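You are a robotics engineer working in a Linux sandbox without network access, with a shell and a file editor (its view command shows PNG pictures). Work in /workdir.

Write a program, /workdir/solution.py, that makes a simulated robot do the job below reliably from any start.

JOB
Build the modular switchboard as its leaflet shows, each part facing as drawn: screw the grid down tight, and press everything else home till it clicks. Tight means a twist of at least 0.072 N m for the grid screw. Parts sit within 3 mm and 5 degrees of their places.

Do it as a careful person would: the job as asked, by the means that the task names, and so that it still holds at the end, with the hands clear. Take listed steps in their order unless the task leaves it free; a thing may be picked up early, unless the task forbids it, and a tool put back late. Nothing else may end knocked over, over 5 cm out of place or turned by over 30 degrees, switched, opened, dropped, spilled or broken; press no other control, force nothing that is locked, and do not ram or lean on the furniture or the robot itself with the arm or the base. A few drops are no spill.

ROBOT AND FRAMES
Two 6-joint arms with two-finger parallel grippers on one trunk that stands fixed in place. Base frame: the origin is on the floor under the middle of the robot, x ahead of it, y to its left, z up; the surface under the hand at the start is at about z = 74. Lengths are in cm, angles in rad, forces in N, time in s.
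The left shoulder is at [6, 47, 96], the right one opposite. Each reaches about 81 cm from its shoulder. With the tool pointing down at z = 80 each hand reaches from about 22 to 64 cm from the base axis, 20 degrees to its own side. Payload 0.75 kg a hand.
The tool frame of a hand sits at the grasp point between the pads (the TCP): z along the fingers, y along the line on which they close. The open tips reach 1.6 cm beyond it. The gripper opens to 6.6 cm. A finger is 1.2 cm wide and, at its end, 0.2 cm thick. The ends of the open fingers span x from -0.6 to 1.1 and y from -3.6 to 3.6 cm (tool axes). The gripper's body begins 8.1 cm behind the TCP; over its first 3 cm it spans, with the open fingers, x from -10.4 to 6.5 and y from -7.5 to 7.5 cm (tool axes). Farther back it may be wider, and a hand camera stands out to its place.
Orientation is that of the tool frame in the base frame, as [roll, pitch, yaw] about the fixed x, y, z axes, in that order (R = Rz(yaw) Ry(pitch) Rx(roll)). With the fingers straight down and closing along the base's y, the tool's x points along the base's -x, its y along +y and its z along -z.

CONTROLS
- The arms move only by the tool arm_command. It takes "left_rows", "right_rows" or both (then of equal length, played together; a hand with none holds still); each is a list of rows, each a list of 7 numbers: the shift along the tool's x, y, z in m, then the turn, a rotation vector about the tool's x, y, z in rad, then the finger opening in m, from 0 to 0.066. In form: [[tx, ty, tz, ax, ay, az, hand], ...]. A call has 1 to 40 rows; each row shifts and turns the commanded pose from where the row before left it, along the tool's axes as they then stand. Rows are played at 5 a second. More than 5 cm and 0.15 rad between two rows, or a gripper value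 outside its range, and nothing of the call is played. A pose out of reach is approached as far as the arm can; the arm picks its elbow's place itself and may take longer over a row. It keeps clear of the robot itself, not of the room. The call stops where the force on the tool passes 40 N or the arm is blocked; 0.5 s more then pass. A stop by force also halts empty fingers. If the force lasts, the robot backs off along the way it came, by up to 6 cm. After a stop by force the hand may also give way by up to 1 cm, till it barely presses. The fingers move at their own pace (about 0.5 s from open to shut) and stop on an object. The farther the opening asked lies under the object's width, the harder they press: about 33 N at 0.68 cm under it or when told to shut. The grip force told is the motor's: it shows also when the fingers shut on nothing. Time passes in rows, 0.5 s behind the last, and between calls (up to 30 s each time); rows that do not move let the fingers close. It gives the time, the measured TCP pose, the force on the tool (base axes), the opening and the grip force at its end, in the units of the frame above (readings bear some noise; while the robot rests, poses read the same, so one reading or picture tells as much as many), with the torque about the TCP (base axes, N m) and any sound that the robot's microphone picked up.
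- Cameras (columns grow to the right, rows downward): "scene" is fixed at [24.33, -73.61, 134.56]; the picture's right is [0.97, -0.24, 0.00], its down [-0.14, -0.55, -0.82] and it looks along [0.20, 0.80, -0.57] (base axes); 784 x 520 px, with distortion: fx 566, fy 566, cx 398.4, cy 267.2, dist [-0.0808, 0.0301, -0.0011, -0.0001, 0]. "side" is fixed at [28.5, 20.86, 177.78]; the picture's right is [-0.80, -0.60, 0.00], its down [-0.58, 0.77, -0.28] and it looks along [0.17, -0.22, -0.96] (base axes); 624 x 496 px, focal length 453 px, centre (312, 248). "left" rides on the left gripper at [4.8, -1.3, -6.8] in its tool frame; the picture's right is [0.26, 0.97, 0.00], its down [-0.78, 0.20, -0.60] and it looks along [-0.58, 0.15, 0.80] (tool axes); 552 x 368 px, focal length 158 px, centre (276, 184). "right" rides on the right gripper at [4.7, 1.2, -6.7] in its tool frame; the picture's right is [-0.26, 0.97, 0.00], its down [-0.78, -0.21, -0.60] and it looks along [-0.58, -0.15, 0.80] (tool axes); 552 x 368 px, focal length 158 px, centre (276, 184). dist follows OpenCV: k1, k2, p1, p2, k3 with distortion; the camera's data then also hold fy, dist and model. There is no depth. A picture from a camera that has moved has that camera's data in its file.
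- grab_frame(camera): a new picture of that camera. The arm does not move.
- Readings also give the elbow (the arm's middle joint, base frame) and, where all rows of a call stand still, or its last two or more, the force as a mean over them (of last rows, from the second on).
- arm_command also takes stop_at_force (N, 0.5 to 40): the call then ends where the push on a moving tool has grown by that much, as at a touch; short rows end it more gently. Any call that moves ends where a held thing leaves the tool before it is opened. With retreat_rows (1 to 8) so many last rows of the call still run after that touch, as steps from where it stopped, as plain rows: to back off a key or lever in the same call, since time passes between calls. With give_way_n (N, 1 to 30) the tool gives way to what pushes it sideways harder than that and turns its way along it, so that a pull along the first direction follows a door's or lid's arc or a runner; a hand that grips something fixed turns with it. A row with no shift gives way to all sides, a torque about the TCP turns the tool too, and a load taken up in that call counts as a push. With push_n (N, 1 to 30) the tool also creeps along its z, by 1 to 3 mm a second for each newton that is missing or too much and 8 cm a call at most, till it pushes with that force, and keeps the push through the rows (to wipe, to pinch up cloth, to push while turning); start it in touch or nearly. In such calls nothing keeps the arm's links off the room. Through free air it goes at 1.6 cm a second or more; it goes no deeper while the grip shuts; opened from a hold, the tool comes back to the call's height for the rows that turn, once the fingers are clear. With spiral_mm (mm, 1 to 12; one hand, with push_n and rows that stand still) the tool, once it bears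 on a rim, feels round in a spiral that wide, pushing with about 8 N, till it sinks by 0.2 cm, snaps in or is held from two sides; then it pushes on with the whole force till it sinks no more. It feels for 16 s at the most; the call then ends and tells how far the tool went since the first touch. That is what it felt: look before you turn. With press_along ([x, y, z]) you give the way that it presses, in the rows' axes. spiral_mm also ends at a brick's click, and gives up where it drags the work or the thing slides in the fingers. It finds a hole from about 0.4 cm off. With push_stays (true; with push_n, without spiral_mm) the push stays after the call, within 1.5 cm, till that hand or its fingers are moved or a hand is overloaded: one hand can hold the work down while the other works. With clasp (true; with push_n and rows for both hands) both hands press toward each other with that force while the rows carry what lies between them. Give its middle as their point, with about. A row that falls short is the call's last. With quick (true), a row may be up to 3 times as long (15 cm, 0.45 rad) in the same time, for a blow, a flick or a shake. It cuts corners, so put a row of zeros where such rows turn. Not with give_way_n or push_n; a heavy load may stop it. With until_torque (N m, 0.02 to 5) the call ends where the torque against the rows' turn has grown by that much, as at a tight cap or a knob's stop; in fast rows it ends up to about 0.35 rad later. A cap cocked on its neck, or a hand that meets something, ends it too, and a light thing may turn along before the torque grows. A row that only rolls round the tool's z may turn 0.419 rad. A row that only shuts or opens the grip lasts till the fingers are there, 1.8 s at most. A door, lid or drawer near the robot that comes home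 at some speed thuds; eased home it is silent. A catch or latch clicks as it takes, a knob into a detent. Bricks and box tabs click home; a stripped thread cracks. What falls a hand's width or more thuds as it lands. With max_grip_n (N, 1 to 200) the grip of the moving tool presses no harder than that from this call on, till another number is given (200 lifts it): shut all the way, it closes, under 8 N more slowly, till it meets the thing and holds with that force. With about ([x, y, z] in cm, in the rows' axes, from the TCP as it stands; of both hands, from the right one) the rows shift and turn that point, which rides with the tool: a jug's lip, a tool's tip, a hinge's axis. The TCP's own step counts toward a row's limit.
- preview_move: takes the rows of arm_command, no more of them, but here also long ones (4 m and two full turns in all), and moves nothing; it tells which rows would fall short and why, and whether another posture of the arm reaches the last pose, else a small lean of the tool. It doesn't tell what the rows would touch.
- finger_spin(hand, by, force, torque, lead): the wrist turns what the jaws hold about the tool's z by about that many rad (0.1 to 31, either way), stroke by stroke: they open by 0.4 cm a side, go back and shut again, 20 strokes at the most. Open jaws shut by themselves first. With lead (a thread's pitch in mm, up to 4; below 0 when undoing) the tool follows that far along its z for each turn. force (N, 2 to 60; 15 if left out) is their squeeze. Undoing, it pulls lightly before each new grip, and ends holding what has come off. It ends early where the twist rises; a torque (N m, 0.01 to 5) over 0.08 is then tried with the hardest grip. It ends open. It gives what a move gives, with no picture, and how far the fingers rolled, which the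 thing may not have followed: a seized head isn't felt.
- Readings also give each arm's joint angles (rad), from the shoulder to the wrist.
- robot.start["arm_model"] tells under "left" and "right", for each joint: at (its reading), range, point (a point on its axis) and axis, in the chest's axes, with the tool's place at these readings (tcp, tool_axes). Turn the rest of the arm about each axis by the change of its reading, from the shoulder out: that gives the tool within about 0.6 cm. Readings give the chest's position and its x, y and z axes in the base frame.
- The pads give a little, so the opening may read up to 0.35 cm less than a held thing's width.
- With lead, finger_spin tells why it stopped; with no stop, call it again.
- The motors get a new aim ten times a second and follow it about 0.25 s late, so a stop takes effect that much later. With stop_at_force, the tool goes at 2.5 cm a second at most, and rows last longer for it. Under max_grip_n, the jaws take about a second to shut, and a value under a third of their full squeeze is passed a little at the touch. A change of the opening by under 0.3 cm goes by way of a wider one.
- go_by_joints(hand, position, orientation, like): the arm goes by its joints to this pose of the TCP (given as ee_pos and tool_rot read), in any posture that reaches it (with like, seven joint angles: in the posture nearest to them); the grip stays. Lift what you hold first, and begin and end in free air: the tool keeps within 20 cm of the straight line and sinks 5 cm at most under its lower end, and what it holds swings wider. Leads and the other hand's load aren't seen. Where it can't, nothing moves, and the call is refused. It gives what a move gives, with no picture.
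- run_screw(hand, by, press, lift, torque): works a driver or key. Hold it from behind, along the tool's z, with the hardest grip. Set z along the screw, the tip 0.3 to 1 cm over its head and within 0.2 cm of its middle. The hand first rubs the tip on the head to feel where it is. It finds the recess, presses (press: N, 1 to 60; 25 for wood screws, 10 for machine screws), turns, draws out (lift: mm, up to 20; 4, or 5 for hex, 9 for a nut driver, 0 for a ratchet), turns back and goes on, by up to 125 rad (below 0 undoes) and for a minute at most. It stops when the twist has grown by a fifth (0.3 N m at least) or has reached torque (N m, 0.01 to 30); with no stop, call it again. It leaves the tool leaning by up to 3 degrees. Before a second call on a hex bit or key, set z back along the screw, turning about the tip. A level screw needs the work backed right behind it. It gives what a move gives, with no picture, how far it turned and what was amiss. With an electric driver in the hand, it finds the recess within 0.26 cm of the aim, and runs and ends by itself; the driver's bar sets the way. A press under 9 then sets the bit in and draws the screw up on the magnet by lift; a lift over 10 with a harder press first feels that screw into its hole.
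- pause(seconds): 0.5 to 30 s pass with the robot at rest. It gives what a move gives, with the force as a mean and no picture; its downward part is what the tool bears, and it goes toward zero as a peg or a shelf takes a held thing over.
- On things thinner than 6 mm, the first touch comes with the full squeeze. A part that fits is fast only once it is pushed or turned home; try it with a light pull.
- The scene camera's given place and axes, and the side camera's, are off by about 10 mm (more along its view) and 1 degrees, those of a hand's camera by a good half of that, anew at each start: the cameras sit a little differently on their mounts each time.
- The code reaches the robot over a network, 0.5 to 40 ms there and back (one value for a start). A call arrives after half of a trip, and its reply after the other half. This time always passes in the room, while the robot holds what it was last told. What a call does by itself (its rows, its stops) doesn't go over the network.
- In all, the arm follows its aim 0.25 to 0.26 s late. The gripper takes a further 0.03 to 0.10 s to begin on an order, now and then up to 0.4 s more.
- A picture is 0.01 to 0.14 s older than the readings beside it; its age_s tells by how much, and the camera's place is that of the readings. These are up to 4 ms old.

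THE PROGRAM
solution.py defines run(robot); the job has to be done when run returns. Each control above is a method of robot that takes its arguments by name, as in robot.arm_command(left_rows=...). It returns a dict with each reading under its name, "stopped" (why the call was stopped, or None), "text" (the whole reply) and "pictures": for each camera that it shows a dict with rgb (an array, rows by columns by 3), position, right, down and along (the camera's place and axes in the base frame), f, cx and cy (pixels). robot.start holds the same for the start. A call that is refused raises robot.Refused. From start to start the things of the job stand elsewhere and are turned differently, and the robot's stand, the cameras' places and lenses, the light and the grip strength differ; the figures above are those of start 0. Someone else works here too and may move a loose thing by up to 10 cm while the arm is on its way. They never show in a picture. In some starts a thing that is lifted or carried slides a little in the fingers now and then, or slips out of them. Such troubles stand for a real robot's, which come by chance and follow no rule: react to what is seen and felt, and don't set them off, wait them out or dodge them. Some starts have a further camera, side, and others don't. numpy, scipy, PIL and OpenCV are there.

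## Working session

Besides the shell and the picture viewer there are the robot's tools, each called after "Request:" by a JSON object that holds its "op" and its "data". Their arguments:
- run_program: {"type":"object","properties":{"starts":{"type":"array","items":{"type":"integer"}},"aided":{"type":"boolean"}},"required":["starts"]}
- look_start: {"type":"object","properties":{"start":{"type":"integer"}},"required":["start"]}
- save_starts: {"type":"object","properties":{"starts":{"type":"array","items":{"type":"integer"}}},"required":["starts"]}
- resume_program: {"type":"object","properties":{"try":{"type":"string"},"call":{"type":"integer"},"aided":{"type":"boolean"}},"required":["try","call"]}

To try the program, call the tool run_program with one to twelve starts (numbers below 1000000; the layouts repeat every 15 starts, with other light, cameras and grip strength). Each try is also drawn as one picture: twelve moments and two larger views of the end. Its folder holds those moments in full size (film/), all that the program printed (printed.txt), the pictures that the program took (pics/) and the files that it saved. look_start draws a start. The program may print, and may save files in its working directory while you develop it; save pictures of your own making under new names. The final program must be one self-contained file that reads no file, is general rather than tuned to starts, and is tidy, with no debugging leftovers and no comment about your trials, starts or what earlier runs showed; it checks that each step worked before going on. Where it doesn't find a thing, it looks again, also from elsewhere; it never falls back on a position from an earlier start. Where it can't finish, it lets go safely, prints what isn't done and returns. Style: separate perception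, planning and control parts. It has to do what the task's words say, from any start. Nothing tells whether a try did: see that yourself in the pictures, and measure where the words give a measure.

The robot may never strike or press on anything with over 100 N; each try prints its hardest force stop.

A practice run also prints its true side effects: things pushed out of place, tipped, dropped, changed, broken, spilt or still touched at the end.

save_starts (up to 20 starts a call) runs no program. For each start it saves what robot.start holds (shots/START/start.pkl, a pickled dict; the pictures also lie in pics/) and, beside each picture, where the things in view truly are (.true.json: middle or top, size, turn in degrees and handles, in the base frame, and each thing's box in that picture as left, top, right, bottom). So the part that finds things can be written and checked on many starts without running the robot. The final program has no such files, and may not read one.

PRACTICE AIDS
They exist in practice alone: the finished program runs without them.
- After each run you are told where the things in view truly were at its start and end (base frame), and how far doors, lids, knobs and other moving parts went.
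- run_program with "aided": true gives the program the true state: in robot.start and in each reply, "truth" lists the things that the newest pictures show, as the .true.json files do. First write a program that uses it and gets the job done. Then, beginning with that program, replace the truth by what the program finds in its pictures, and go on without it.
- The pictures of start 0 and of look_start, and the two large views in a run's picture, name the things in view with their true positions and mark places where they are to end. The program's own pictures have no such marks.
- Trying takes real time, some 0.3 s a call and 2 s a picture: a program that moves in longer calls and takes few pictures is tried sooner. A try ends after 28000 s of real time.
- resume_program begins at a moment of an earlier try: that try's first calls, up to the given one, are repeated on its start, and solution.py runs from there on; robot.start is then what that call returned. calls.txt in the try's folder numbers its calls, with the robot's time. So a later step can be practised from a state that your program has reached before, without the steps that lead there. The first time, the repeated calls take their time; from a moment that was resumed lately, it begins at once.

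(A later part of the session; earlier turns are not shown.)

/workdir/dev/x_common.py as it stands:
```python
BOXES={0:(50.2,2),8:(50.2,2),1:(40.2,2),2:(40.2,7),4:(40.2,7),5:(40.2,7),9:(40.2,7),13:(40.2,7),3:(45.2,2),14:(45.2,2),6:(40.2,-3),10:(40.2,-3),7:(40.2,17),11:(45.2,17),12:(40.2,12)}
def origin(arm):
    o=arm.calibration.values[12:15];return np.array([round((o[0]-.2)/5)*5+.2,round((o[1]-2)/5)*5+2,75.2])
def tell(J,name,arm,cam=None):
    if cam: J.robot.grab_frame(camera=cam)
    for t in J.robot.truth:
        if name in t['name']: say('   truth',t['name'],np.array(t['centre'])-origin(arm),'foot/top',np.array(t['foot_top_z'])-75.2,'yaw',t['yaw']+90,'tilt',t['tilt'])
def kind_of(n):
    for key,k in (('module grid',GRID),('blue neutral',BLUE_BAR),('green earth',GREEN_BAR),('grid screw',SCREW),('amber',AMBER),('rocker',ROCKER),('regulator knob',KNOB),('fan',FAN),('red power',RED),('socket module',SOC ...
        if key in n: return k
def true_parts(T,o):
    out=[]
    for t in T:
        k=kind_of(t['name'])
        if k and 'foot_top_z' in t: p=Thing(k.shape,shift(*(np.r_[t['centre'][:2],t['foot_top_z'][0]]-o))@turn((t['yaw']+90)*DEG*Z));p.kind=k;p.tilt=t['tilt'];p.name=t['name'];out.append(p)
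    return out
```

```bash
cd /workdir && sed -n 420,770p src/c_perception.py; cat dev/S.py | head -80
```

```text
def outline_matches(field, points, ways, sector, count):
    """The places (from the field's corner) and the yaws within the sector at which an outline lies best."""
    radius = abs(points).max()
    stride = 4 if radius > 8 else 1
    cell = stride * CELL
    field = field.reshape(len(field) // stride, stride, -1, stride).mean((1, 3))
    half = int(radius / cell) + 3
    yaws = np.linspace(0, sector, int(sector * radius / (2.5 * cell)) + 1, endpoint=False)
    best, best_yaw = np.full(field.shape, -1.0, np.float32), np.zeros(field.shape)
    for yaw in yaws:
        spots, pattern = points * np.exp(1j * yaw) / cell, np.zeros((2 * half + 1,) * 2, np.complex64)
        np.add.at(pattern, tuple(np.round([spots.real, spots.imag]).astype(int) + half), -ways ** 2 * np.exp(2j * yaw))
        match = sum(cv2.filter2D(np.ascontiguousarray(of(field)), -1, np.ascontiguousarray(of(pattern)),
                                 borderType=cv2.BORDER_CONSTANT) for of in (np.real, np.imag)) / len(points)
        best, best_yaw = np.maximum(best, match), np.where(match > best, yaw, best_yaw)
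    peaks = np.argwhere((best == cv2.dilate(best, np.ones((13, 13)))) & (best > 0.2 / stride ** 0.5))
    peaks = peaks[np.argsort(-best[tuple(peaks.T)])[:count]]
    return [(peak * cell + (cell - CELL) / 2, best_yaw[tuple(peak)]) for peak in peaks]


def nearest_pictures(pictures, thing, count):
    points = apply(thing.pose, thing.shape.surface())
    worth = np.array([p.shows(points).mean() / length(p.eye - points.mean(0)) ** 2 for p in pictures])
    return [pictures[i] for i in np.argsort(-worth)[:count] if worth[i] > max(0.25 * worth.max(), 3e-4)]


def examine(pictures, kind, pose, others, habit=0.0):
    """Fits a part of this kind near the pose and turns it the right way round. Gives it with a mark of about 1.

    The habit is by how much another way round must look better than the given one.
    """
    pictures = nearest_pictures(pictures, Thing(kind.shape, pose), 6)
    turns = kind.turns(kind.outlines)[:kind.outlines // kind.symmetry]
    if min(colour_miss(pictures, Part(kind, pose @ t), others) for t in turns) > 0.66:
        return 0.0, None
    tilt = 0.01 if tilt_of(pose) < 0.05 or kind is DRIVER else 0.1
    scale = pictures[0].focal / length(pictures[0].eye - pose[:3, 3])
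    reaches = [reach for reach in (9, 6, 4) if reach < scale * (0.3 + 0.04 * kind.shape.radius)] + [3, 2]
    about_foot = lever(-HANDLE * pose[:3, 2] * (kind is DRIVER))
    covariance = about_foot @ spread(0.3, 0.3, 0.04 + tilt, tilt, tilt, 0.1) @ about_foot.T
    fits = [locate(pictures, Thing(kind.shape, pose @ shift(z=along)), covariance, reaches, others)
            for along in ((0, 0.8, -0.8, 1.6) if kind is DRIVER else (0,))]
    pose = max(fits, key=lambda fit: fit.share).pose
    unhidden = sum(len(edge_points(picture, Thing(kind.shape, pose), [])[0]) for picture in pictures)
    marked = []
    for t in turns:
        fit = locate(pictures, Thing(kind.shape, pose @ t), covariance / 4, [2], others)
        part = Part(kind, fit.pose)
        part.evidence = FACING_SIGNS[kind](pictures, part, others) if kind in FACING_SIGNS and tilt_of(pose) < 0.5 else 0.0
        marked.append((fit.found / max(fit.sought + 3, 0.75 * unhidden) + 0.25 - colour_miss(pictures, part, others), part))
    return max(marked, key=lambda entry: entry[0] + 0.1 * entry[1].evidence + habit * (entry is marked[0]))


def recognise(pictures, part, others):
    """Looks for a known part within a few millimetres of its pose. Gives a mark, and the part as it is seen."""
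    best = 0.0, None
    for x, y in ((0, 0), (0, 0.5), (0, -0.5), (0.5, 0), (-0.5, 0)):
        mark, seen = examine(pictures, part.kind, shift(x, y) @ part.pose, others, habit=0.1)
        if mark > best[0] + 0.04:
            best = mark, seen
        if best[0] > 0.95:
            break
    return best


def overlap(part, others):
    core = apply(part.pose, (part.shape.surface() + part.shape.surface().mean(0)) / 2)
    return any(other.distance(core).min() < 0 or part.distance(apply(other.pose, other.shape.centres)).min() < 0
               for other in others)


def can_rest(part, things):
    """Whether something bears the part, and nothing else takes up its room."""
    footprint = apply(part.pose, part.shape.surface())
    footprint[:, 2] = footprint[:, 2].min()
    return min(thing.distance(footprint).min() for thing in things) < 0.3 and not overlap(part, things)


def find_parts(pictures, kinds, areas, things):
    """Finds parts of these kinds, each at most as often as it is listed, that rest on the areas (low, high, z)."""
    found, fields = [], {}
    for _, group in itertools.groupby(sorted(kinds, key=lambda k: -k.shape.radius), lambda k: k.shape.radius > 2.5):
        wanted, marked, known = list(group), [], [*things, *found]
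        for kind, area in itertools.product(dict.fromkeys(wanted), range(len(areas))):
            low, high, z = np.subtract(areas[area][0], 4), np.add(areas[area][1], 4), areas[area][2]
            rest, outlines = (lying_poses(kind)[0], 1) if kind is DRIVER else (shift(), kind.outlines)
            height, points, ways = top_outline(kind.shape, rest)
            if (area, height) not in fields:
                fields[area, height] = edge_field(pictures, low, high, z + height, known)
            count = int(np.clip(np.prod(high - low) / 60, 4, 14))
            for place, yaw in outline_matches(fields[area, height], points, ways, 2 * np.pi / outlines, count):
                if (place > 3).all() and (place < high - low - 3).all():
                    marked.append(examine(pictures, kind, shift(*low + place, z) @ turn(yaw * Z) @ rest, known))
        for mark, part in sorted(marked, key=lambda entry: -entry[0]):
            if mark > 0.4: part.mark = mark  #dbg
            if mark > SURE and part.kind in wanted and can_rest(part, [*things, *found]):
                wanted.remove(part.kind)
                found.append(part)
    return found


def ground_under(points, things):
    """The points, set down from high above onto the things."""
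    sky, low = 1e5 * Z, points * [1, 1, 0] + TABLE_Z * Z
    fractions = np.minimum(np.min([thing.meets(sky, low) for thing in things], 0), 1)
    return sky + fractions[:, None] * (low - sky)


def rested(kind, pose, things):
    """The pose, set level on what bears it if it is nearly so."""
    for rest in (shift(), *lying_poses(kind)[:1]):
        if abs(tilt_of(pose) - tilt_of(rest)) < 0.4 / kind.shape.radius:
            hinge = unit(np.cross(Z, pose[:3, 2])) * (tilt_of(rest) - tilt_of(pose))
            level = nudged(pose @ shift(*kind.shape.middle), np.r_[0, 0, 0, hinge]) @ shift(*-kind.shape.middle)
            feet = apply(level, kind.shape.edges[:, 0])
            gap = (feet - ground_under(feet, things))[:, 2].min()
            if abs(gap) < 0.4 and not kind.plate:
                return shift(z=-gap) @ level
    return pose


def strange_edges(picture, things, width):
    """The edges that none of the things explains, widened to so many pixels, as cosines and sines of twice their angle."""
    slopes = cv2.Scharr(picture.rgb, -1, 0, 1, scale=1 / 32) - 1j * cv2.Scharr(picture.rgb, -1, 1, 0, scale=1 / 32)
    squares = np.einsum("ijk,ijk->ij", slopes, slopes)
    strange = np.ones(squares.shape, np.float32)
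    for thing in things:
        points = edge_points(picture, thing, [other for other in things if other is not thing], 2.0)[0]
        strange[tuple(np.round(picture.project(points)).astype(int).T[::-1])] = 0
    squares *= cv2.erode(strange, np.ones((5, 5))) / (abs(squares) + 60)
    wide = cv2.dilate(np.dstack([squares.real, squares.imag, -squares.real, -squares.imag]), np.ones((width, width)))
    return cv2.GaussianBlur(wide[..., :2] - wide[..., 2:], (0, 0), width / 3)


def evidence_in_space(pictures, points, cell, colours, things):
    """For each point, how much the pictures speak for an edge through it along each of the WAYS, and for each colour."""
    forms, matches, weights = np.zeros((len(points), 3, 3)), np.zeros((len(points), len(colours))), 0.3
    for picture in pictures:
        weight = picture.shows(points) * np.minimum(15 / length(points - picture.eye), 1) ** 2
        weight[weight > 0] *= ~picture.blocked(points[weight > 0], things, -cell / 2)
        seen, weights = np.flatnonzero(weight), weights + weight
        pixels = picture.project(points[seen])
        width = 2 * int(0.7 * cell * picture.focal / length(points.mean(0) - picture.eye)) + 1
        edges = strange_edges(picture, things, max(width, 3))[tuple(np.round(pixels).astype(int).T[::-1])] @ [1, -1j]
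        slants = (pixels - picture.middle) @ [1, 1j] / picture.focal
        images = picture.camera[:3, :2] @ [1, 1j] - slants[:, None] * picture.camera[:3, 2]
        edges *= weight[seen] / (1 + abs(slants) ** 2 / 2)
        forms[seen] += (edges[:, None, None] * images[:, None] * images[..., None]).real
        errors = ((picture.tones(points[seen]) - picture.mat_tone)[:, None] - colours[:, :3] + [0.4, 0, 0])
        matches[seen] += weight[seen, None] * 3 / (3 + length(errors / (colours[:, 3:] + [0.3, 0.07, 0.02])) ** 2)
    edges = forms.reshape(-1, 9) @ (WAYS[:, None] * WAYS[..., None]).reshape(-1, 9).T
    return np.float32(np.c_[edges, matches].T / weights)


def tumbles(kind, step):
    """All turns of a part that differ in outline, about a step apart; a plate does not turn over."""
    count = round(np.pi / 2 / step)
    for tilt in np.linspace(0, np.pi, 2 * count + 1)[:count // 2 + 2 if kind.plate else None]:
        spins = max(4 * round(count * np.sin(tilt)) // kind.outlines * (kind.outlines < ROUND), 1)
        for spin, yaw in itertools.product(kind.turns(spins * kind.outlines)[:spins], kind.turns(4 * count)):
            yield yaw @ turn(tilt * X) @ spin


def guess_fallen(pictures, kind, around, reach, things):
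    """Poses, the likeliest first, in which a part may have fallen onto the things within reach of a point."""
    shape, spots = kind.shape, np.array(kind.patches)
    radius = length(shape.high - shape.middle)
    cell = 0.22 * np.sqrt(radius)
    rim, half = int(radius / cell) + 2, int(reach / cell)
    across = cell * np.arange(-half - rim, half + rim + 1)
    heights = np.arange(TABLE_Z - cell, FACE + min(2 * radius, 7), cell)
    points = lattice(around[0] + across, around[1] + across, heights)
    strides = np.array([len(across) * len(heights), len(heights), 1])
    colours, hues = np.unique(spots[:, 6:], axis=0, return_inverse=True)
    evidence = evidence_in_space(pictures, points, cell, colours, things).ravel()
    ground = np.repeat(np.float32(ground_under(points[::len(heights)], things)[:, 2] - heights[0]), len(heights))
    columns = lattice(*[np.arange(rim, rim + 2 * half + 1)] * 2, [0]).astype(int) @ strides
    guesses = []
    for rotation in tumbles(kind, min(2.4 * cell / radius, 0.4)):
        pose = rotation @ shift(*-shape.middle)
        eyes = apply(inverse(pose), ring(3 * radius, 5 * radius))
        edges = shape.outline(eyes.mean(0))
        ends = np.cumsum(length(edges[:, 1] - edges[:, 0]))
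        index, fractions = np.divmod(np.interp(np.arange(0.5, 80) / 80 * ends[-1], np.r_[0, ends], range(len(ends) + 1)), 1)
        starts, stops = edges[index.astype(int)].transpose(1, 0, 2)
        samples = starts + fractions[:, None] * (stops - starts)
        shown = sum(~shape.hides(eye, samples) for eye in eyes) ** 2
        facing = np.maximum(spots[:, 3:6] @ pose[2, :3] + 0.4, 0)
        weights = np.r_[shown / shown.sum(), 0.7 * facing / facing.sum()].astype(np.float32)
        layers = np.r_[abs((stops - starts) @ pose[:3, :3].T @ WAYS.T).argmax(1), len(WAYS) + hues.ravel()]
        offsets = layers * len(points) + np.round(apply(pose, np.r_[samples, spots[:, :3]]) / cell).astype(int) @ strides
        feet = apply(pose, samples[::2])
        rises = (ground[np.round(0.8 * feet[:, :2] / cell).astype(int) @ strides[:2, None] + columns] - feet[:, 2:]).max(0)
        places = columns + np.round(rises / cell).astype(int)
        scores = weights[weights > 0] @ evidence.take(offsets[weights > 0, None] + places, mode="clip")
        best = scores.argmax()
        guesses.append((scores[best], shift(*points[columns[best]] + rises[best] * Z) @ pose))
    return sorted(guesses, key=lambda guess: -guess[0])


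def find_fallen(pictures, kind, around, reach, things):
    """Looks for a part that lies anyhow within reach of a point. Gives the best mark, and the part as it is seen."""
    tried, marked = [], [(0.0, None)]
    for _, pose in guess_fallen(pictures, kind, around, reach, things):
        corners, guess = apply(pose, kind.shape.corners()), Thing(kind.shape, pose)
        nearest = nearest_pictures(pictures, guess, 4)
        if nearest and all(length(corners - other).mean() > 0.6 * np.sqrt(kind.shape.radius) for other in tried):
            tried.append(corners)
            fit = locate(nearest, guess, spread(0.4, 0.4, 0.4, 0.15, 0.15, 0.15), (7, 5, 4, 3), things)
            if fit.share > 0.45 and can_rest(Thing(kind.shape, fit.pose), things):
                marked.append(examine(pictures, kind, rested(kind, fit.pose, things), things))
            if len(tried) == 25 or marked[-1][0] > 0.95:
                break
    find_fallen.marked = marked  #dbg
    return max(marked, key=lambda entry: entry[0])


def specks(picture, points, window):
    """How much the picture, at a lattice of points, stands out from the ground within a window of them."""
    rgb = picture.colours(picture.project(points))
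    change = np.log((rgb + 8) / (cv2.medianBlur(np.uint8(rgb), window) + 8.0)) @ TONES
    return np.float32(np.clip(length(change * [1, 1.5, 1.5]) - 0.08, 0, 0.5) * picture.shows(points))


def match_screw(pictures, point, things):
    """Fits a screw's silhouette to the specks near a point. Gives a mark of about 1, and the screw as it is seen."""
    cell, offsets, views = 0.08, lattice(*[np.linspace(-0.8, 0.8, 17)] * 3), []
    for picture in pictures:
        if picture.shows(point[None])[0] and not picture.blocked(point[None], things)[0]:
            across = unit(np.cross(point - picture.eye, X))
            axes = np.array([across, unit(np.cross(point - picture.eye, across))])
            patch = specks(picture, point + cell * lattice(*[range(-40, 41)] * 2).reshape(81, 81, 2) @ axes, 27)
            views.append((axes, patch, tuple(np.round(offsets @ axes.T / cell + 20).astype(int).T)))
    if len(views) < 2:
        return 0.0, None
    drums = [np.array(circle(r, z - h) + circle(r, z + h))[:, 0] for _, _, z, r, _, h, _ in SCREW.shape.solids]
    marked = []
    for rotation in tumbles(SCREW, 0.17):
        pose, marks = rotation @ shift(*-SCREW.shape.middle), 0
        for axes, patch, places in views:
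            figure = np.zeros((41, 41), np.float32)
            for rims in drums:
                cv2.fillConvexPoly(figure, cv2.convexHull(np.int32(apply(pose, rims) @ axes[::-1].T / cell + 20.5)), 1)
            match = cv2.matchTemplate(patch, cv2.GaussianBlur(figure, (0, 0), 1.3), cv2.TM_CCOEFF_NORMED)
            marks = marks + (0.3 * match + 0.7 * cv2.dilate(match, np.ones((5, 5))))[places] / len(views)
        marked.append((marks.max(), shift(*point + offsets[marks.argmax()]) @ pose))
    mark, pose = max(marked, key=lambda entry: entry[0])
    return mark, Part(SCREW, rested(SCREW, pose, things))


def find_screws(pictures, around, reach, things):
    """Looks for screws that lie anyhow within reach of a point. Gives the likeliest ones, each after its mark."""
    axis = np.arange(-reach - 2, reach + 2, 0.2)
    points = ground_under(lattice(around[0] + axis, around[1] + axis, [0]), things) + 0.35 * Z
    total, weights = 0, 0.3
    for picture in pictures:
        weight = picture.shows(points) * ~picture.blocked(points, things) * (15 / length(points - picture.eye)) ** 2
        total, weights = total + weight * specks(picture, points.reshape(len(axis), -1, 3), 11).ravel(), weights + weight
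    total = (total / weights).reshape(len(axis), -1)
    alone = cv2.GaussianBlur(total, (0, 0), 2) - 2 * cv2.GaussianBlur(total, (0, 0), 6)
    peaks = np.flatnonzero(alone == cv2.dilate(alone, np.ones((11, 11))))
    peaks = peaks[abs(points[peaks, :2] - around[:2]).max(1) < reach]
    peaks = peaks[np.argsort(-alone.ravel()[peaks])[:6]]
    find_screws.peaks = points[peaks], alone.ravel()[peaks]  #dbg
    return sorted((match_screw(pictures, point, things) for point in points[peaks]), key=lambda entry: -entry[0])


def locate_held(picture, shape, holds):
    """Fits the pose, in the tool's frame, of the part between the fingers.

    It is near one of the given holds, unless it has slid or swung. Gives the fit and the hold to expect from now on.
    """
    tool, tiny = picture.tool, shape.high[0] < 0.5
    axes = np.kron(np.eye(2), tool[:3, :3]) @ lever(holds[0][:3, 3] - PAD)

    def fitted(hold, play, reaches):
        covariance = axes @ spread(play, 0.04, play, 0.07 if tiny else 0.02, 0.3 * play, 0.02) @ axes.T
        fit = locate([picture], Thing(shape, tool @ hold), covariance, reaches)
        return replace(fit, pose=inverse(tool) @ fit.pose)

    def moved(xs, zs, pitches):
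        return [fitted(shift(*PAD + [x, 0, z]) @ turn(pitch * Y) @ shift(*-PAD) @ hold, 0.16, reaches)
                for x, z, pitch in lattice(xs, zs, pitches)]

    def merit(fit):
        odds = 0.25 * abs(difference(fit.pose, hold)[4]) - (fit is still) * (0.08 if tiny else 0.025)
        return fit.contrast / max(fit.sought, still.sought, 1) - odds

    reaches = (6, 4, 3, 2) if shape.radius > 3 else (3, 2)
    sways = [shift(*PAD) @ turn(angle * X) @ shift(*-PAD) for angle in ((0, -0.1, 0.1) if tiny else (0,))]
    still, hold = max(((fitted(sway @ hold, 0.08, reaches), hold) for hold in holds for sway in sways),
                      key=lambda pair: pair[0].score)
    best = max([still, *moved(np.linspace(-0.6, 0.6, 5), [0, 0.3] if tiny else [-0.3, 0, 0.3, 0.6], [0])], key=merit)
    if best.share < (0.55 if tiny else 0.85):
        best = max([best, *moved([-0.4, 0, 0.4], [0, 0.4], np.array([-2, -1, 1, 2]) * min(0.2, 0.8 / shape.radius))], key=merit)
    return best, (hold if best is still and shape.radius < 3 else best.pose)


def trace_blade(picture, background, pose, reach):
    """Where the screwdriver's blade shows against an earlier picture without it, within reach of its given pose.

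    Gives its tip and a point on its shaft, both on the plane through the given axis that faces the camera.
    """
    cell, axis = 0.03, pose[:3, 2]
    across = unit(np.cross(axis, picture.eye - pose[:3, 3]))
    lateral, axial = np.arange(-reach - 1, reach + 1, cell), np.arange(-reach - 1, 8, cell)
    points = pose[:3, 3] + axial[:, None, None] * axis + lateral[:, None] * across
    behind = picture.eye + unit(points - picture.eye) * length(pose[:3, 3] - picture.eye)
    shown = picture.shows(points) & background.shows(behind)
    change = np.log((picture.colours(picture.project(points)) + 15) / (background.colours(background.project(behind)) + 15))
    change = np.clip(length(change - np.median(change[shown], 0)) - 0.1, 0, 1.2) * shown
    ridge = cv2.filter2D(np.minimum(change, 0.4), -1, np.repeat([[-1, 0, 1, 1, 0, -1]], [7, 3, 7, 8, 3, 7], 1) / 14)
    rows, columns = np.flatnonzero(axial > 0.5)[::3], np.flatnonzero(abs(lateral) < reach)
    slopes = np.linspace(-0.06, 0.06, 25)[:, None] - lateral[columns] / HANDLE
    lines = np.clip(columns[:, None] + np.round(slopes[..., None] * axial / cell).astype(int), 5, len(lateral) - 6)
    scores = ridge[rows, lines[..., rows]].mean(-1)
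    line = lines[np.unravel_index(scores.argmax(), scores.shape)]
    band = np.take_along_axis(change, np.clip(line[:, None] + np.arange(-20, 21), 0, len(lateral) - 1), 1)
    heights, widths = np.meshgrid(np.arange(-25, 26) * cell, abs(np.arange(-15, 16)) * cell, indexing="ij")
    point = np.float32(widths < np.minimum(0.25, 0.07 + 0.5 * heights)) * (heights > 0)
    match = cv2.matchTemplate(np.float32(band), point, cv2.TM_CCOEFF_NORMED)[axial[25:-25] < reach]
    row, column = np.add(np.unravel_index(match.argmax(), match.shape), (25, -5))
    trace_blade.seen = change, match.max(), scores.max(), row, line  #dbg
    if match.max() < 0.6:
        return None
    return points[row, line[row] + column], points[-1, line[-1]]


def locate_driver(sights, reach):
    """The screwdriver's latest pose from pictures, each with its background and the pose expected in it.

    None unless each of them shows the blade.
    """
    about_handle = lever(-HANDLE * Z)
    covariance = about_handle @ spread(0.4, 0.4, 0.4 * reach, 0.03 * reach, 0.03 * reach, 1e-3) @ about_handle.T
    stiffness, pull = np.linalg.inv(covariance), np.zeros(6)
    for picture, background, pose in sights:
        seen = trace_blade(picture, background, pose, reach)
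        if seen is None:
            return None
        for point, height in zip(seen, (0, 8)):
            ray, offset = point - picture.eye, height * pose[:3, 2]
            across = unit(np.cross(pose[:3, 2], ray))
            for normal in (across / 0.06,) if height else (across / 0.02, unit(np.cross(across, ray)) / 0.04):
                slope = normal @ lever(offset)[:3]
                stiffness += np.outer(slope, slope)
                pull += slope * (normal @ (point - pose[:3, 3] - offset))
    return nudged(pose, np.linalg.solve(stiffness, pull))
import sys,pickle,json,glob,time,linecache
sys.path.insert(0,'/workdir')
from dev.build import build
from dev.mont import mont
_src=build();open('/tmp/built.py','w').write(_src)
exec(compile(_src,'/tmp/built.py','exec'))
class Lazy(dict):
    def __getitem__(s,k):
        v=dict.__getitem__(s,k)
        return cv2.imdecode(v,1) if k=='rgb' and v.ndim<3 else v
def readlog(run,_=None):
    f=open(glob.glob(f'/workdir/runs/{run}*/log.pkl')[0] if '_' not in run else f'/workdir/runs/{run}/log.pkl','rb');out=[]
    while True:
        try: n,kw,r=pickle.load(f)
        except EOFError: return out
        if n!='start' and isinstance(r,dict):
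            if r.get('pictures'): r['pictures']={k:Lazy(v) for k,v in r['pictures'].items()}
        out.append((n,kw,r))
def overlay(pic,things,others=(),sc=2,fingers=False):
    im=cv2.resize(np.clip(pic.rgb,0,255).astype(np.uint8),None,fx=sc,fy=sc,interpolation=cv2.INTER_CUBIC)
    if fingers: cv2.drawContours(im,cv2.findContours(cv2.resize(pic.fingers.astype(np.uint8),None,fx=sc,fy=sc),cv2.RETR_LIST,1)[0],-1,(255,0,255),1)
    for t in things:
        for u in pic.project(edge_points(pic,t,[o for o in (*things,*others) if o is not t],4)[0]): cv2.circle(im,tuple(np.round(((u+.5)*sc-.5)*16).astype(int)),14,(0,255,255),-1,cv2.LINE_AA,4)
    return im
def P4(p,R):
    T=np.eye(4);T[:3,:3]=R;T[:3,3]=p;return T
exec(open('/workdir/dev/x_common.py').read())
class Stub:
    def __init__(s,st): s.start=st
def replay(run,n=None,cal=None):
    """pictures of a run with the calibration applied; each has .other (tool of the other arm), .truth, .call"""
    LG=readlog(run);cal=cal or (f'/workdir/runs/{run}/cal.pkl' if n is None else None)
    st=LG[0][2] if n is None else pickle.load(open(f'/workdir/shots/{n}/start.pkl','rb'));A={s:Arm(Stub(st),s,[]) for s in('left','right')};out=[]
    for a,c in zip(A.values(),pickle.load(open(cal or f'/workdir/dev/cal{n}.pkl','rb'))):
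        c['linkage']=a.linkage;a.calibration.__dict__.update(c)
    for i,(name,kw,r) in enumerate(LG):
        if isinstance(r,str): continue
        if name!='grab_frame':
            for a in A.values(): a.read(r)
        elif kw['camera'] in A:
            a=A[kw['camera']];a.robot.grab_frame=lambda camera:r
            p=a.picture();p.side=a.side;p.call=i;p.raw=r['pictures'][a.side]['rgb'];p.truth=r.get('truth');p.origin=origin(a);p.other=A['left' if a.side=='right' else 'right'].tool;out.append(p)
    return out
def fitdims(make,dims,groups,reaches=(3,2,2),sig=.15):
    """groups: list of [pictures,pose,cov,others]"""
    from scipy.optimize import least_squares
    keys=list(dims);x0=np.array([dims[k] for k in keys],float);x=x0.copy()
    for reach in reaches:
        O=[];sh=make(**dict(zip(keys,x)))
        for gi,g in enumerate(groups):
            for p in g[0]:
                t=Thing(sh,g[1]);pts,nr=edge_points(p,t,g[3],3)
                if not len(pts): continue
                px,st=nearest_edges(p,p.project(pts),nr,reach);eye=apply(inverse(g[1]),p.eye)
                E=sh.outline(eye);loc=apply(inverse(g[1]),pts);d=E[:,1]-E[:,0]
                fr=np.clip(((loc[:,None]-E[:,0])*d).sum(-1)/(d*d).sum(-1),0,1);idx=length(loc[:,None]-E[:,0]-fr[...,None]*d).argmin(1)
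                m=st>6;O.append((gi,p,eye,idx[m],fr[np.arange(len(idx)),idx][m,None],px[m],nr[m]))
        def res(v):
            sh=make(**dict(zip(keys,v[:len(keys)])));st=v[len(keys):].reshape(-1,6);o=[(v[:len(keys)]-x0)/sig*.3]
            for gi,p,eye,idx,fr,px,nr in O:
                E=sh.outline(eye);o.append(((p.project(apply(nudged(groups[gi][1],st[gi]),E[idx,0]*(1-fr)+E[idx,1]*fr))-px)*nr).sum(1))
            return np.concatenate(o+[s/np.sqrt(np.diag(g[2])) for s,g in zip(st,groups)])
        s=least_squares(res,np.r_[x,np.zeros(6*len(groups))],loss='cauchy',f_scale=.4,max_nfev=8);x=s.x[:len(keys)]
        for g,st in zip(groups,s.x[len(keys):].reshape(-1,6)): g[1]=nudged(g[1],st)
    print({k:round(float(v),2) for k,v in zip(keys,x)},np.median(abs(s.fun)).round(2))
    return make(**dict(zip(keys,x)))
def zoom(pic,things,centre,half=45,sc=4,others=(),gamma=1):
    u=pic.project(np.array(centre,float));M=np.array([[sc,0,(half-u[0])*sc],[0,sc,(half-u[1])*sc]])
    im=cv2.warpAffine(getattr(pic,'raw',None) if hasattr(pic,'raw') else np.clip(pic.rgb,0,255).astype(np.uint8),M,(int(2*half*sc),int(2*half*sc)),flags=cv2.INTER_CUBIC)
    if gamma!=1: im=(255*(im/255.)**gamma).astype(np.uint8)
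    for t in things:
        for v in pic.project(edge_points(pic,t,[o for o in (*things,*others) if o is not t],3)[0]): cv2.circle(im,tuple(np.round((M@[*v,1])*16).astype(int)),14,(0,255,255),-1,cv2.LINE_AA,4)
    return im
def set5(ks=range(6)):
    out=[]
    for d in pickle.load(open('/workdir/dev/set5.pkl','rb')):
        if d['k'] in ks:
            raw=cv2.imdecode(d['png'],1);p=Picture(dict(rgb=raw,f=157.9,cx=276,cy=184),None,d['w'],d['mount'],d['camera']);p.raw=raw;p.k=d['k'];p.truth=d['truth'];p.origin=d['origin'];out.append(p)
    return out
def all_true(n):
```

```bash
cd /workdir && sed -n 80,200p dev/S.py; cat dev/harness.py; cat dev/sum.sh; ls runs | tail -30
```

```text
def all_true(n):
    seen=[]
    for f in sorted(glob.glob(f'/workdir/shots/{n}/pics/*.true.json')):
        for t in json.load(open(f))['things']:
            if not any(s['name']==t['name'] and length(np.subtract(s['centre'],t['centre']))<.5 for s in seen): seen.append(t)
    return seen
def views_of(P,kind,far=18):
    V=[]
    for p in P:
        if not p.truth: continue
        parts=true_parts(p.truth,p.origin)
        for t in parts:
            if t.kind is kind and t.tilt<3:
                e=apply(inverse(t.pose),p.eye)-[0,0,kind.shape.high[2]];c=apply(t.pose,kind.shape.surface())
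                if length(e)<far and p.shows(c).all() and not p.blocked(c,[o for o in parts if o is not t]).mean()>.1: V.append((length(e),p,t,e,[o for o in parts if o is not t]))
    return sorted(V,key=lambda v:v[0])
def survey(n):
    D,seen,o=pickle.load(open(f'/workdir/dev/set{n}.pkl','rb'));out=[]
    for d in D:
        raw=cv2.imdecode(d['png'],1);p=Picture(dict(rgb=raw,f=d['f'],cx=276,cy=184),d['joints'],d['w'],d['mount'],d['camera']);p.raw=raw;p.truth=seen;p.origin=o;p.side=d['side'];p.call=d['call'];p.n=n
        if p.eye[2]<37: out.append(p)
    return out,true_parts(seen,o)
SETS=(15,17,18,21,22,26,27,40)
def closeup(pic,centre,half=3.2,n=200,things=(),others=(),up=Z,gamma=1):
    a=unit(np.array(centre,float)-pic.eye);r=unit(np.cross(a,up+[1e-3,0,0]));d=np.cross(a,r);D=length(centre-pic.eye)
    g=lattice(*[np.linspace(-half,half,n)]*2);px=pic.project(centre+g[:,:1]*d+g[:,1:]*r).reshape(n,n,2).astype(np.float32)
    im=cv2.remap(pic.raw if hasattr(pic,'raw') else np.clip(pic.rgb,0,255).astype(np.uint8),px,None,cv2.INTER_CUBIC)
    if gamma!=1: im=(255*(im/255.)**gamma).astype(np.uint8)
    for t in things:
        q=edge_points(pic,t,[o for o in (*things,*others) if o is not t],2)[0]-pic.eye
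        for v in (np.c_[q@r,q@d]/(q@a)[:,None]*D/half+1)*(n-1)/2: cv2.circle(im,tuple(np.round(v*16).astype(int)),10,(0,255,255),-1,cv2.LINE_AA,4)
    return im
def sheet(ims,cols,name='v/a.png'):
    ims=list(ims)+[0*ims[0]]*(-len(ims)%cols)
    cv2.imwrite('/workdir/'+name,np.vstack([np.hstack(ims[i:i+cols]) for i in range(0,len(ims),cols)])[...,::-1])
def label(im,s):
    im=np.ascontiguousarray(im);cv2.putText(im,str(s),(2,11),0,.38,(0,0,0),3,cv2.LINE_AA);cv2.putText(im,str(s),(2,11),0,.38,(255,255,0),1,cv2.LINE_AA);return im
def fitted(n):
    out=[]
    for name,pose in pickle.load(open('/workdir/dev/fitted.pkl','rb'))[n]:
        k=kind_of(name);t=Thing(k.shape,pose);t.kind=k;t.name=name;out.append(t)
    return out
def all_views(kind,far=20,sets=SETS,cache={}):
    V=[]
    for n in sets:
        if n not in cache: cache[n]=survey(n)[0]
        parts=fitted(n)
        for t in parts:
            if t.kind is kind:
                o=[x for x in parts if x is not t]+[Thing(BOX)];c=apply(t.pose,kind.shape.surface());c=c[c[:,2]>c[:,2].max()-.2]
                for p in cache[n]:
                    e=apply(inverse(t.pose),p.eye)-[0,0,kind.shape.high[2]]
                    if length(e)<far and p.shows(c).all() and not p.blocked(c,o).mean()>.1: V.append((length(e),p,t,e,o))
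    return sorted(V,key=lambda v:v[0])
def mosaic(P,z,xs=(-16,22),ys=(-43,42),c=.1):
    a,b=np.arange(xs[1],xs[0],-c),np.arange(ys[1],ys[0],-c);g=lattice(a,b,[z]).reshape(len(a),len(b),3);S=0;W=1e-30
    for p in P:
        w=p.shows(g)*((p.eye[2]-z)/length(g-p.eye))**30/length(g-p.eye)**4;S=S+w[...,None]*p.colours(p.project(g));W=W+w
    im=np.ascontiguousarray(np.clip(S/W[...,None],0,255).astype(np.uint8))
    for x in range(-15,25,5):
        for y in range(-40,45,5): cv2.drawMarker(im,(int((ys[1]-y)/c),int((xs[1]-x)/c)),(0,255,255),0,5)
    return im
def builder(n):
    LG=readlog(f'025_start{n}');J=Builder(Stub(LG[0][2]))
    for a,c in zip(J.arms,pickle.load(open(f'/workdir/runs/025_start{n}/cal.pkl','rb'))): c['linkage']=a.linkage;a.calibration.__dict__.update(c)
    J.loose=[Part(t.kind,t.pose) for t in fitted(n)]+([Part(KNOB,shift(5.95,-14.3))] if n==15 else [])
    return J
import copy,io
class Done(Exception): pass
class Replayer(Recorder):
    class Refused(Exception): pass
    def __init__(s,LG,i): s.LG,s.i=LG,i;s.start=LG[0][2];s.truth=None;s.moved=0;s.last=LG[i][2]
    def __getattr__(s,name):
        def call(**kw):
            s.i+=1
            if s.i>=len(s.LG) or s.LG[s.i][0]!=name: raise Done(s.i)
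            r=s.LG[s.i][2]
            if isinstance(r,str): raise s.Refused(r)
            if r.get('truth'): s.truth=r['truth']
            return r
        return call
def seat_calls(run):
    return {int(l.split()[2]):int(l[1:l.index(']')]) for l in open(f'/workdir/runs/{run}/say.txt') if ' SEAT ' in l}
def snaps(run,tag=None,calls=None):
    """(call, tag, builder, picture, extra) as dumped by snap() in a run"""
    LG=readlog(run);f=open(f'/workdir/runs/{run}/snaps.pkl','rb')
    while True:
        try: i,t,blob=pickle.load(f)
        except EOFError: return
        if (tag and t!=tag) or (calls is not None and i not in calls): continue
        R=Replayer(LG,i-1);u=pickle.Unpickler(io.BytesIO(blob));u.persistent_load=lambda k:R if k=='robot' else None if k=='none' else eval(k);J,x=u.load()
        p=J.arm.picture();p.raw=LG[i][2]['pictures'][J.arm.side]['rgb'];p.truth=R.truth;p.origin=origin(J.arm);R.i-=1
        yield i,t,J,p,x
def helds(kind=None):
    for d in pickle.load(open('/workdir/dev/held.pkl','rb')):
        if kind is None or d['kind']==kind.name:
            raw=cv2.imdecode(d['png'],1);p=Picture(dict(rgb=raw,f=d['f'],cx=276,cy=184),None,d['w'],d['mount'],d['camera']);p.raw=raw
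            p.__dict__.update({k:d[k] for k in('run','call','holds','pose','purchase','side','true')});p.kind={'screwdriver':DRIVER,'socket':SOCKET}.get(d['kind']) or kind_of(d['kind']);yield p
def cal_pictures(LG,side):
    """arm (with mount learnt) and the list of (reply, grab reply) of its pictures from find_box on"""
    a=Arm(Stub(LG[0][2]),side,set());L=[];last=None
    for n,kw,r in LG[1:]:
        if isinstance(r,str): continue
        if n!='grab_frame': last=r
        elif kw['camera']==side:
            r=copy.deepcopy(r)
            for v in r['pictures'].values():
                if v['rgb'].ndim<3: v['rgb']=cv2.imdecode(v['rgb'],1)
            L.append((last,r))
    def pic(i):
        a.read(L[i][0]);a.robot.grab_frame=lambda camera:L[i][1];return a.picture()
    k=0
    while True:
        fit=find_mount([pic(k+i) for i in range(3)]);k+=3
        if fit.share>.8: break
    a.calibration.learn_mount(fit.pose,fit.information)
    return a,lambda i:pic(i+k),len(L)-k
import pickle as _pk, time as _time, traceback as _tb, json as _json, glob as _glob, os as _os
np.set_printoptions(precision=2,suppress=True,linewidth=220)
_LOG=[];_SAY=[None];OPT={}
def say(*a):
    if a and isinstance(a[0],str) and a[0]=='FAILURE':
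        OPT['fails']=OPT.get('fails',99)-1
        if OPT['fails']<0: say('LAST FAILURE',a[1]);raise SystemError('too many failures')
    a=[round(float(x),2) if isinstance(x,(float,np.floating)) else x for x in a]
    s=' '.join(' '.join(map(str,a)).replace('[ ','[').split())
    if _SAY[0] is None: print(f'[{len(_LOG)}]',s)
    elif _SAY[0]:
        with open(_SAY[0],'a') as f: print(f'[{len(_LOG)}]',s,file=f)
def pp(T): return 'None' if T is None else f'{T[:3,3]} y{np.degrees(yaw_of(T)):.1f} t{np.degrees(tilt_of(T)):.1f}'
def dd(d): return '<'+' '.join(f'{v*100:.0f}' for v in d[:3])+'|'+' '.join(f'{v:.1f}' for v in np.degrees(d[3:]))+'>'
def report(arm,tag,goal=None):
    r=arm.reply
    extra=[l.replace('; the commanded pose is now the measured one','')[:130] for l in r['text'].split('\n') if not l.startswith(('left_','right_','chest','clock','truth','stops so')) and 'joints allow' not in l]
    if _SAY[0] and 'torque grew' not in str(extra): say(tag,'w',arm.width,*extra)
class Recorder:
    def __init__(s,robot): s.robot=robot;s.start=robot.start;s.Refused=robot.Refused;s.f=open('log.pkl','wb');_pk.dump(('start',{},dict(robot.start)),s.f);s.truth=robot.start.get('truth');s.last=robot.start;s.moved=0
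    def __getattr__(s,name):
        def call(**kw):
            key=next((k for k in kw if k.endswith('_rows')),None);drop=name=='arm_command' and OPT.get('armed') and len(kw[key])>7
            if drop:
                rows=[list(x) for x in kw[key]];k=int(OPT['dice'].integers(0,len(rows)-2));w=OPT.pop('armed')
                for x in rows[k:]: x[6]=min(w+1.2,6.6)/100
                kw[key]=rows[:k+4]+[[0]*6+[rows[-1][6]]]*3;say('DROP at row',k,'of',len(rows))
            try:
                r=getattr(s.robot,name)(**kw)
                if drop: r=dict(r,stopped='dev drop')
            except s.robot.Refused as e:
                _LOG.append(name);_pk.dump((name,kw,str(e)),s.f);say('REFUSED',name,str(e)[:150]);raise
            q=dict(r)
            if q.get('pictures'): q['pictures']={k:dict(v,rgb=cv2.imencode('.png',np.asarray(v['rgb'],np.uint8))[1]) for k,v in q['pictures'].items()}
            if r.get('truth'): s.truth=r['truth']
            _LOG.append(name);_pk.dump((name,kw,q),s.f);s.f.flush()
            if name!='grab_frame': s.last=r;s.moved=len(_LOG)
            if s.last['clock']>OPT.get('clock',1e9): raise SystemError('time is up')
            return r
        return call
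class _P(_pk.Pickler):
    def persistent_id(s,o):
        if isinstance(o,Recorder): return 'robot'
        if isinstance(o,(Kind,Shape)):
            for k,v in globals().items():
                if v is o: return k
                if isinstance(v,Kind) and v.shape is o: return k+'.shape'
        if isinstance(o,type) and globals().get(o.__name__) is o and o is not Rotation: return o.__name__
    def reducer_override(s,o):
        if type(o) in (Job,Builder,Arm,Linkage,Calibration,Thing,Part,Seat,Fit,Picture): return (object.__new__,(type(o),),o.__dict__)
        return NotImplemented
class _Q(_P):
    def persistent_id(s,o):
        if isinstance(o,(Fit,Picture)) or any(o is x for x in s.drop): return 'none'
        return _P.persistent_id(s,o)
def snap(tag,J,x=None):
    if not _SAY[0] and 'snapfile' not in OPT: return
    import io;b=io.BytesIO();q=_Q(b);q.drop=[a.calibration.views for a in J.arms]+[a.reply for a in J.arms];q.dump((J,x))
    with open(OPT.get('snapfile','snaps.pkl'),'ab') as f: _pk.dump((J.arms[0].robot.__dict__.get('i',len(_LOG)),tag,b.getvalue()),f)
def keep(tag,x,P,J):
    if _SAY[0]:
        Q=[dict(p.__dict__,rgb=cv2.imencode('.png',np.uint8(np.clip(p.rgb+.5,0,255)))[1],fingers=cv2.imencode('.png',np.uint8(p.fingers))[1]) for p in P]
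        with open(f'{tag}{len(_LOG)}.pkl','wb') as f: _P(f).dump((x,Q,J,J.arms[0].robot.truth))
def kept(f):
    x,Q,J,T=load_state(f,None);P=[]
    for q in Q: p=object.__new__(Picture);p.__dict__.update(q,rgb=np.float32(cv2.imdecode(q['rgb'],1)),fingers=cv2.imdecode(q['fingers'],0)>0);P.append(p)
    return x,P,J,T
Linkage.posture=1
def load_state(f,robot):
    u=_pk.Unpickler(open(f,'rb'));u.persistent_load=lambda k:robot if k=='robot' else eval(k);return u.load()
def checkpoint(J):
    i=J.progress
    if 'n' not in OPT: OPT['n']=start_number(J.arms[0].robot) if isinstance(OPT.get('skip'),dict) else None
    sk=OPT.get('skip',())
    if i in (sk.get(OPT['n'],()) if isinstance(sk,dict) else sk): return False
    say('SEAT',i,J.steps()[i][0],'call',J.arms[0].robot.moved,'t',J.arms[0].robot.last['clock'])
    with open(f'state{i}.pkl','wb') as f: _P(f).dump(J)
    if i>=OPT.get('until',99): raise SystemError('until')
    return True
def screws_truth(J,new=False):
    R=J.arms[0].robot
    if not R.truth or (new and not OPT.get('watch')): return ''
    if new: J.arm.picture();snap('obs',J,J.arms[0].tool@J.arms[0].load.pose)
    return [(t['yaw'],t['centre'][2]) for t in R.truth if t['name']=='grid screw' and t['centre'][2]>78]
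def start_number(robot):
    for f in _glob.glob('/workdir/shots/*/pics/*scene.json'):
        if length(np.subtract(_json.load(open(f))['position'],robot.start['pictures']['scene']['position']))<.02: return int(f.split('/')[3])
def restored(robot):
    if robot.start['clock']>1:
        J=load_state('/workdir/runs/'+OPT['state'],robot);J.__class__=Job
        if 'keep_out' not in J.__dict__:
            J.keep_out=[];J.driver_home=shift(15.25,5.8)@DRIVER_LYING;J.loose.append(Part(DRIVER,J.driver_home));n=sum(s.done for s in J.seats);J.progress=n+1+3*(n>5)
        J.__dict__.setdefault('dice',np.random.default_rng(0));J.sounds=collections.Counter()
        for a in J.arms: a.read(robot.start);a.on_reply=J.heed;a.way=a.q[None]
        for s,t in zip(J.seats,leaflet()): s.entry,s.release,s.force,s.pose=t.entry,t.release,t.force,t.pose
        J.lost=[];J.progress=OPT.get('progress',J.progress)
        return J
_take=Builder.take
def _take_and_drop(J,part,carry):
    _take(J,part,carry);OPT.setdefault('dice',np.random.default_rng(int(abs(J.arms[0].robot.start['pictures']['scene']['position'][0])*1000)+OPT.get('seed',0)))
    if OPT['dice'].random()<OPT.get('drop',0) and part.kind not in OPT.setdefault('dropped',[]): OPT['armed']=J.arm.width;OPT['dropped'].append(part.kind)
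Builder.take=_take_and_drop
_run=globals().get('run')
def run(robot):
    _SAY[0]='say.txt';t=_time.time();c=_time.process_time();R=Recorder(robot)
    try: globals().get('experiment',_run)(R)
    except SystemError as e: say(e)
    except Exception: say(_tb.format_exc());print(_tb.format_exc()[-400:])
    say('END clock',R.last['clock'],'real',_time.time()-t,'cpu',_time.process_time()-c,'MB',__import__('resource').getrusage(0).ru_maxrss//1000)
r=${1:-$(ls /workdir/runs | tail -1 | cut -c1-3)}
for d in /workdir/runs/${r}_*; do echo "== $(basename $d) $(grep SEAT $d/say.txt | awk '{printf "%s@%d ",$3,$NF}')"; grep -E "${2:-FAILURE|END|Error|heard: [^s]|left the|REFUSED|blocked}" $d/say.txt | cut -c1-${3:-170}; done
056_start10
057_start45
057_start46
057_start48
057_start49
057_start50
057_start52
057_start53
057_start54
057_start56
057_start57
057_start58
057_start59
058_start57
059_start57
060_start57
061_start1
061_start12
061_start2
061_start3
061_start4
061_start6
062_start0
062_start10
062_start14
062_start8
063_start0
063_start10
063_start14
063_start8
```

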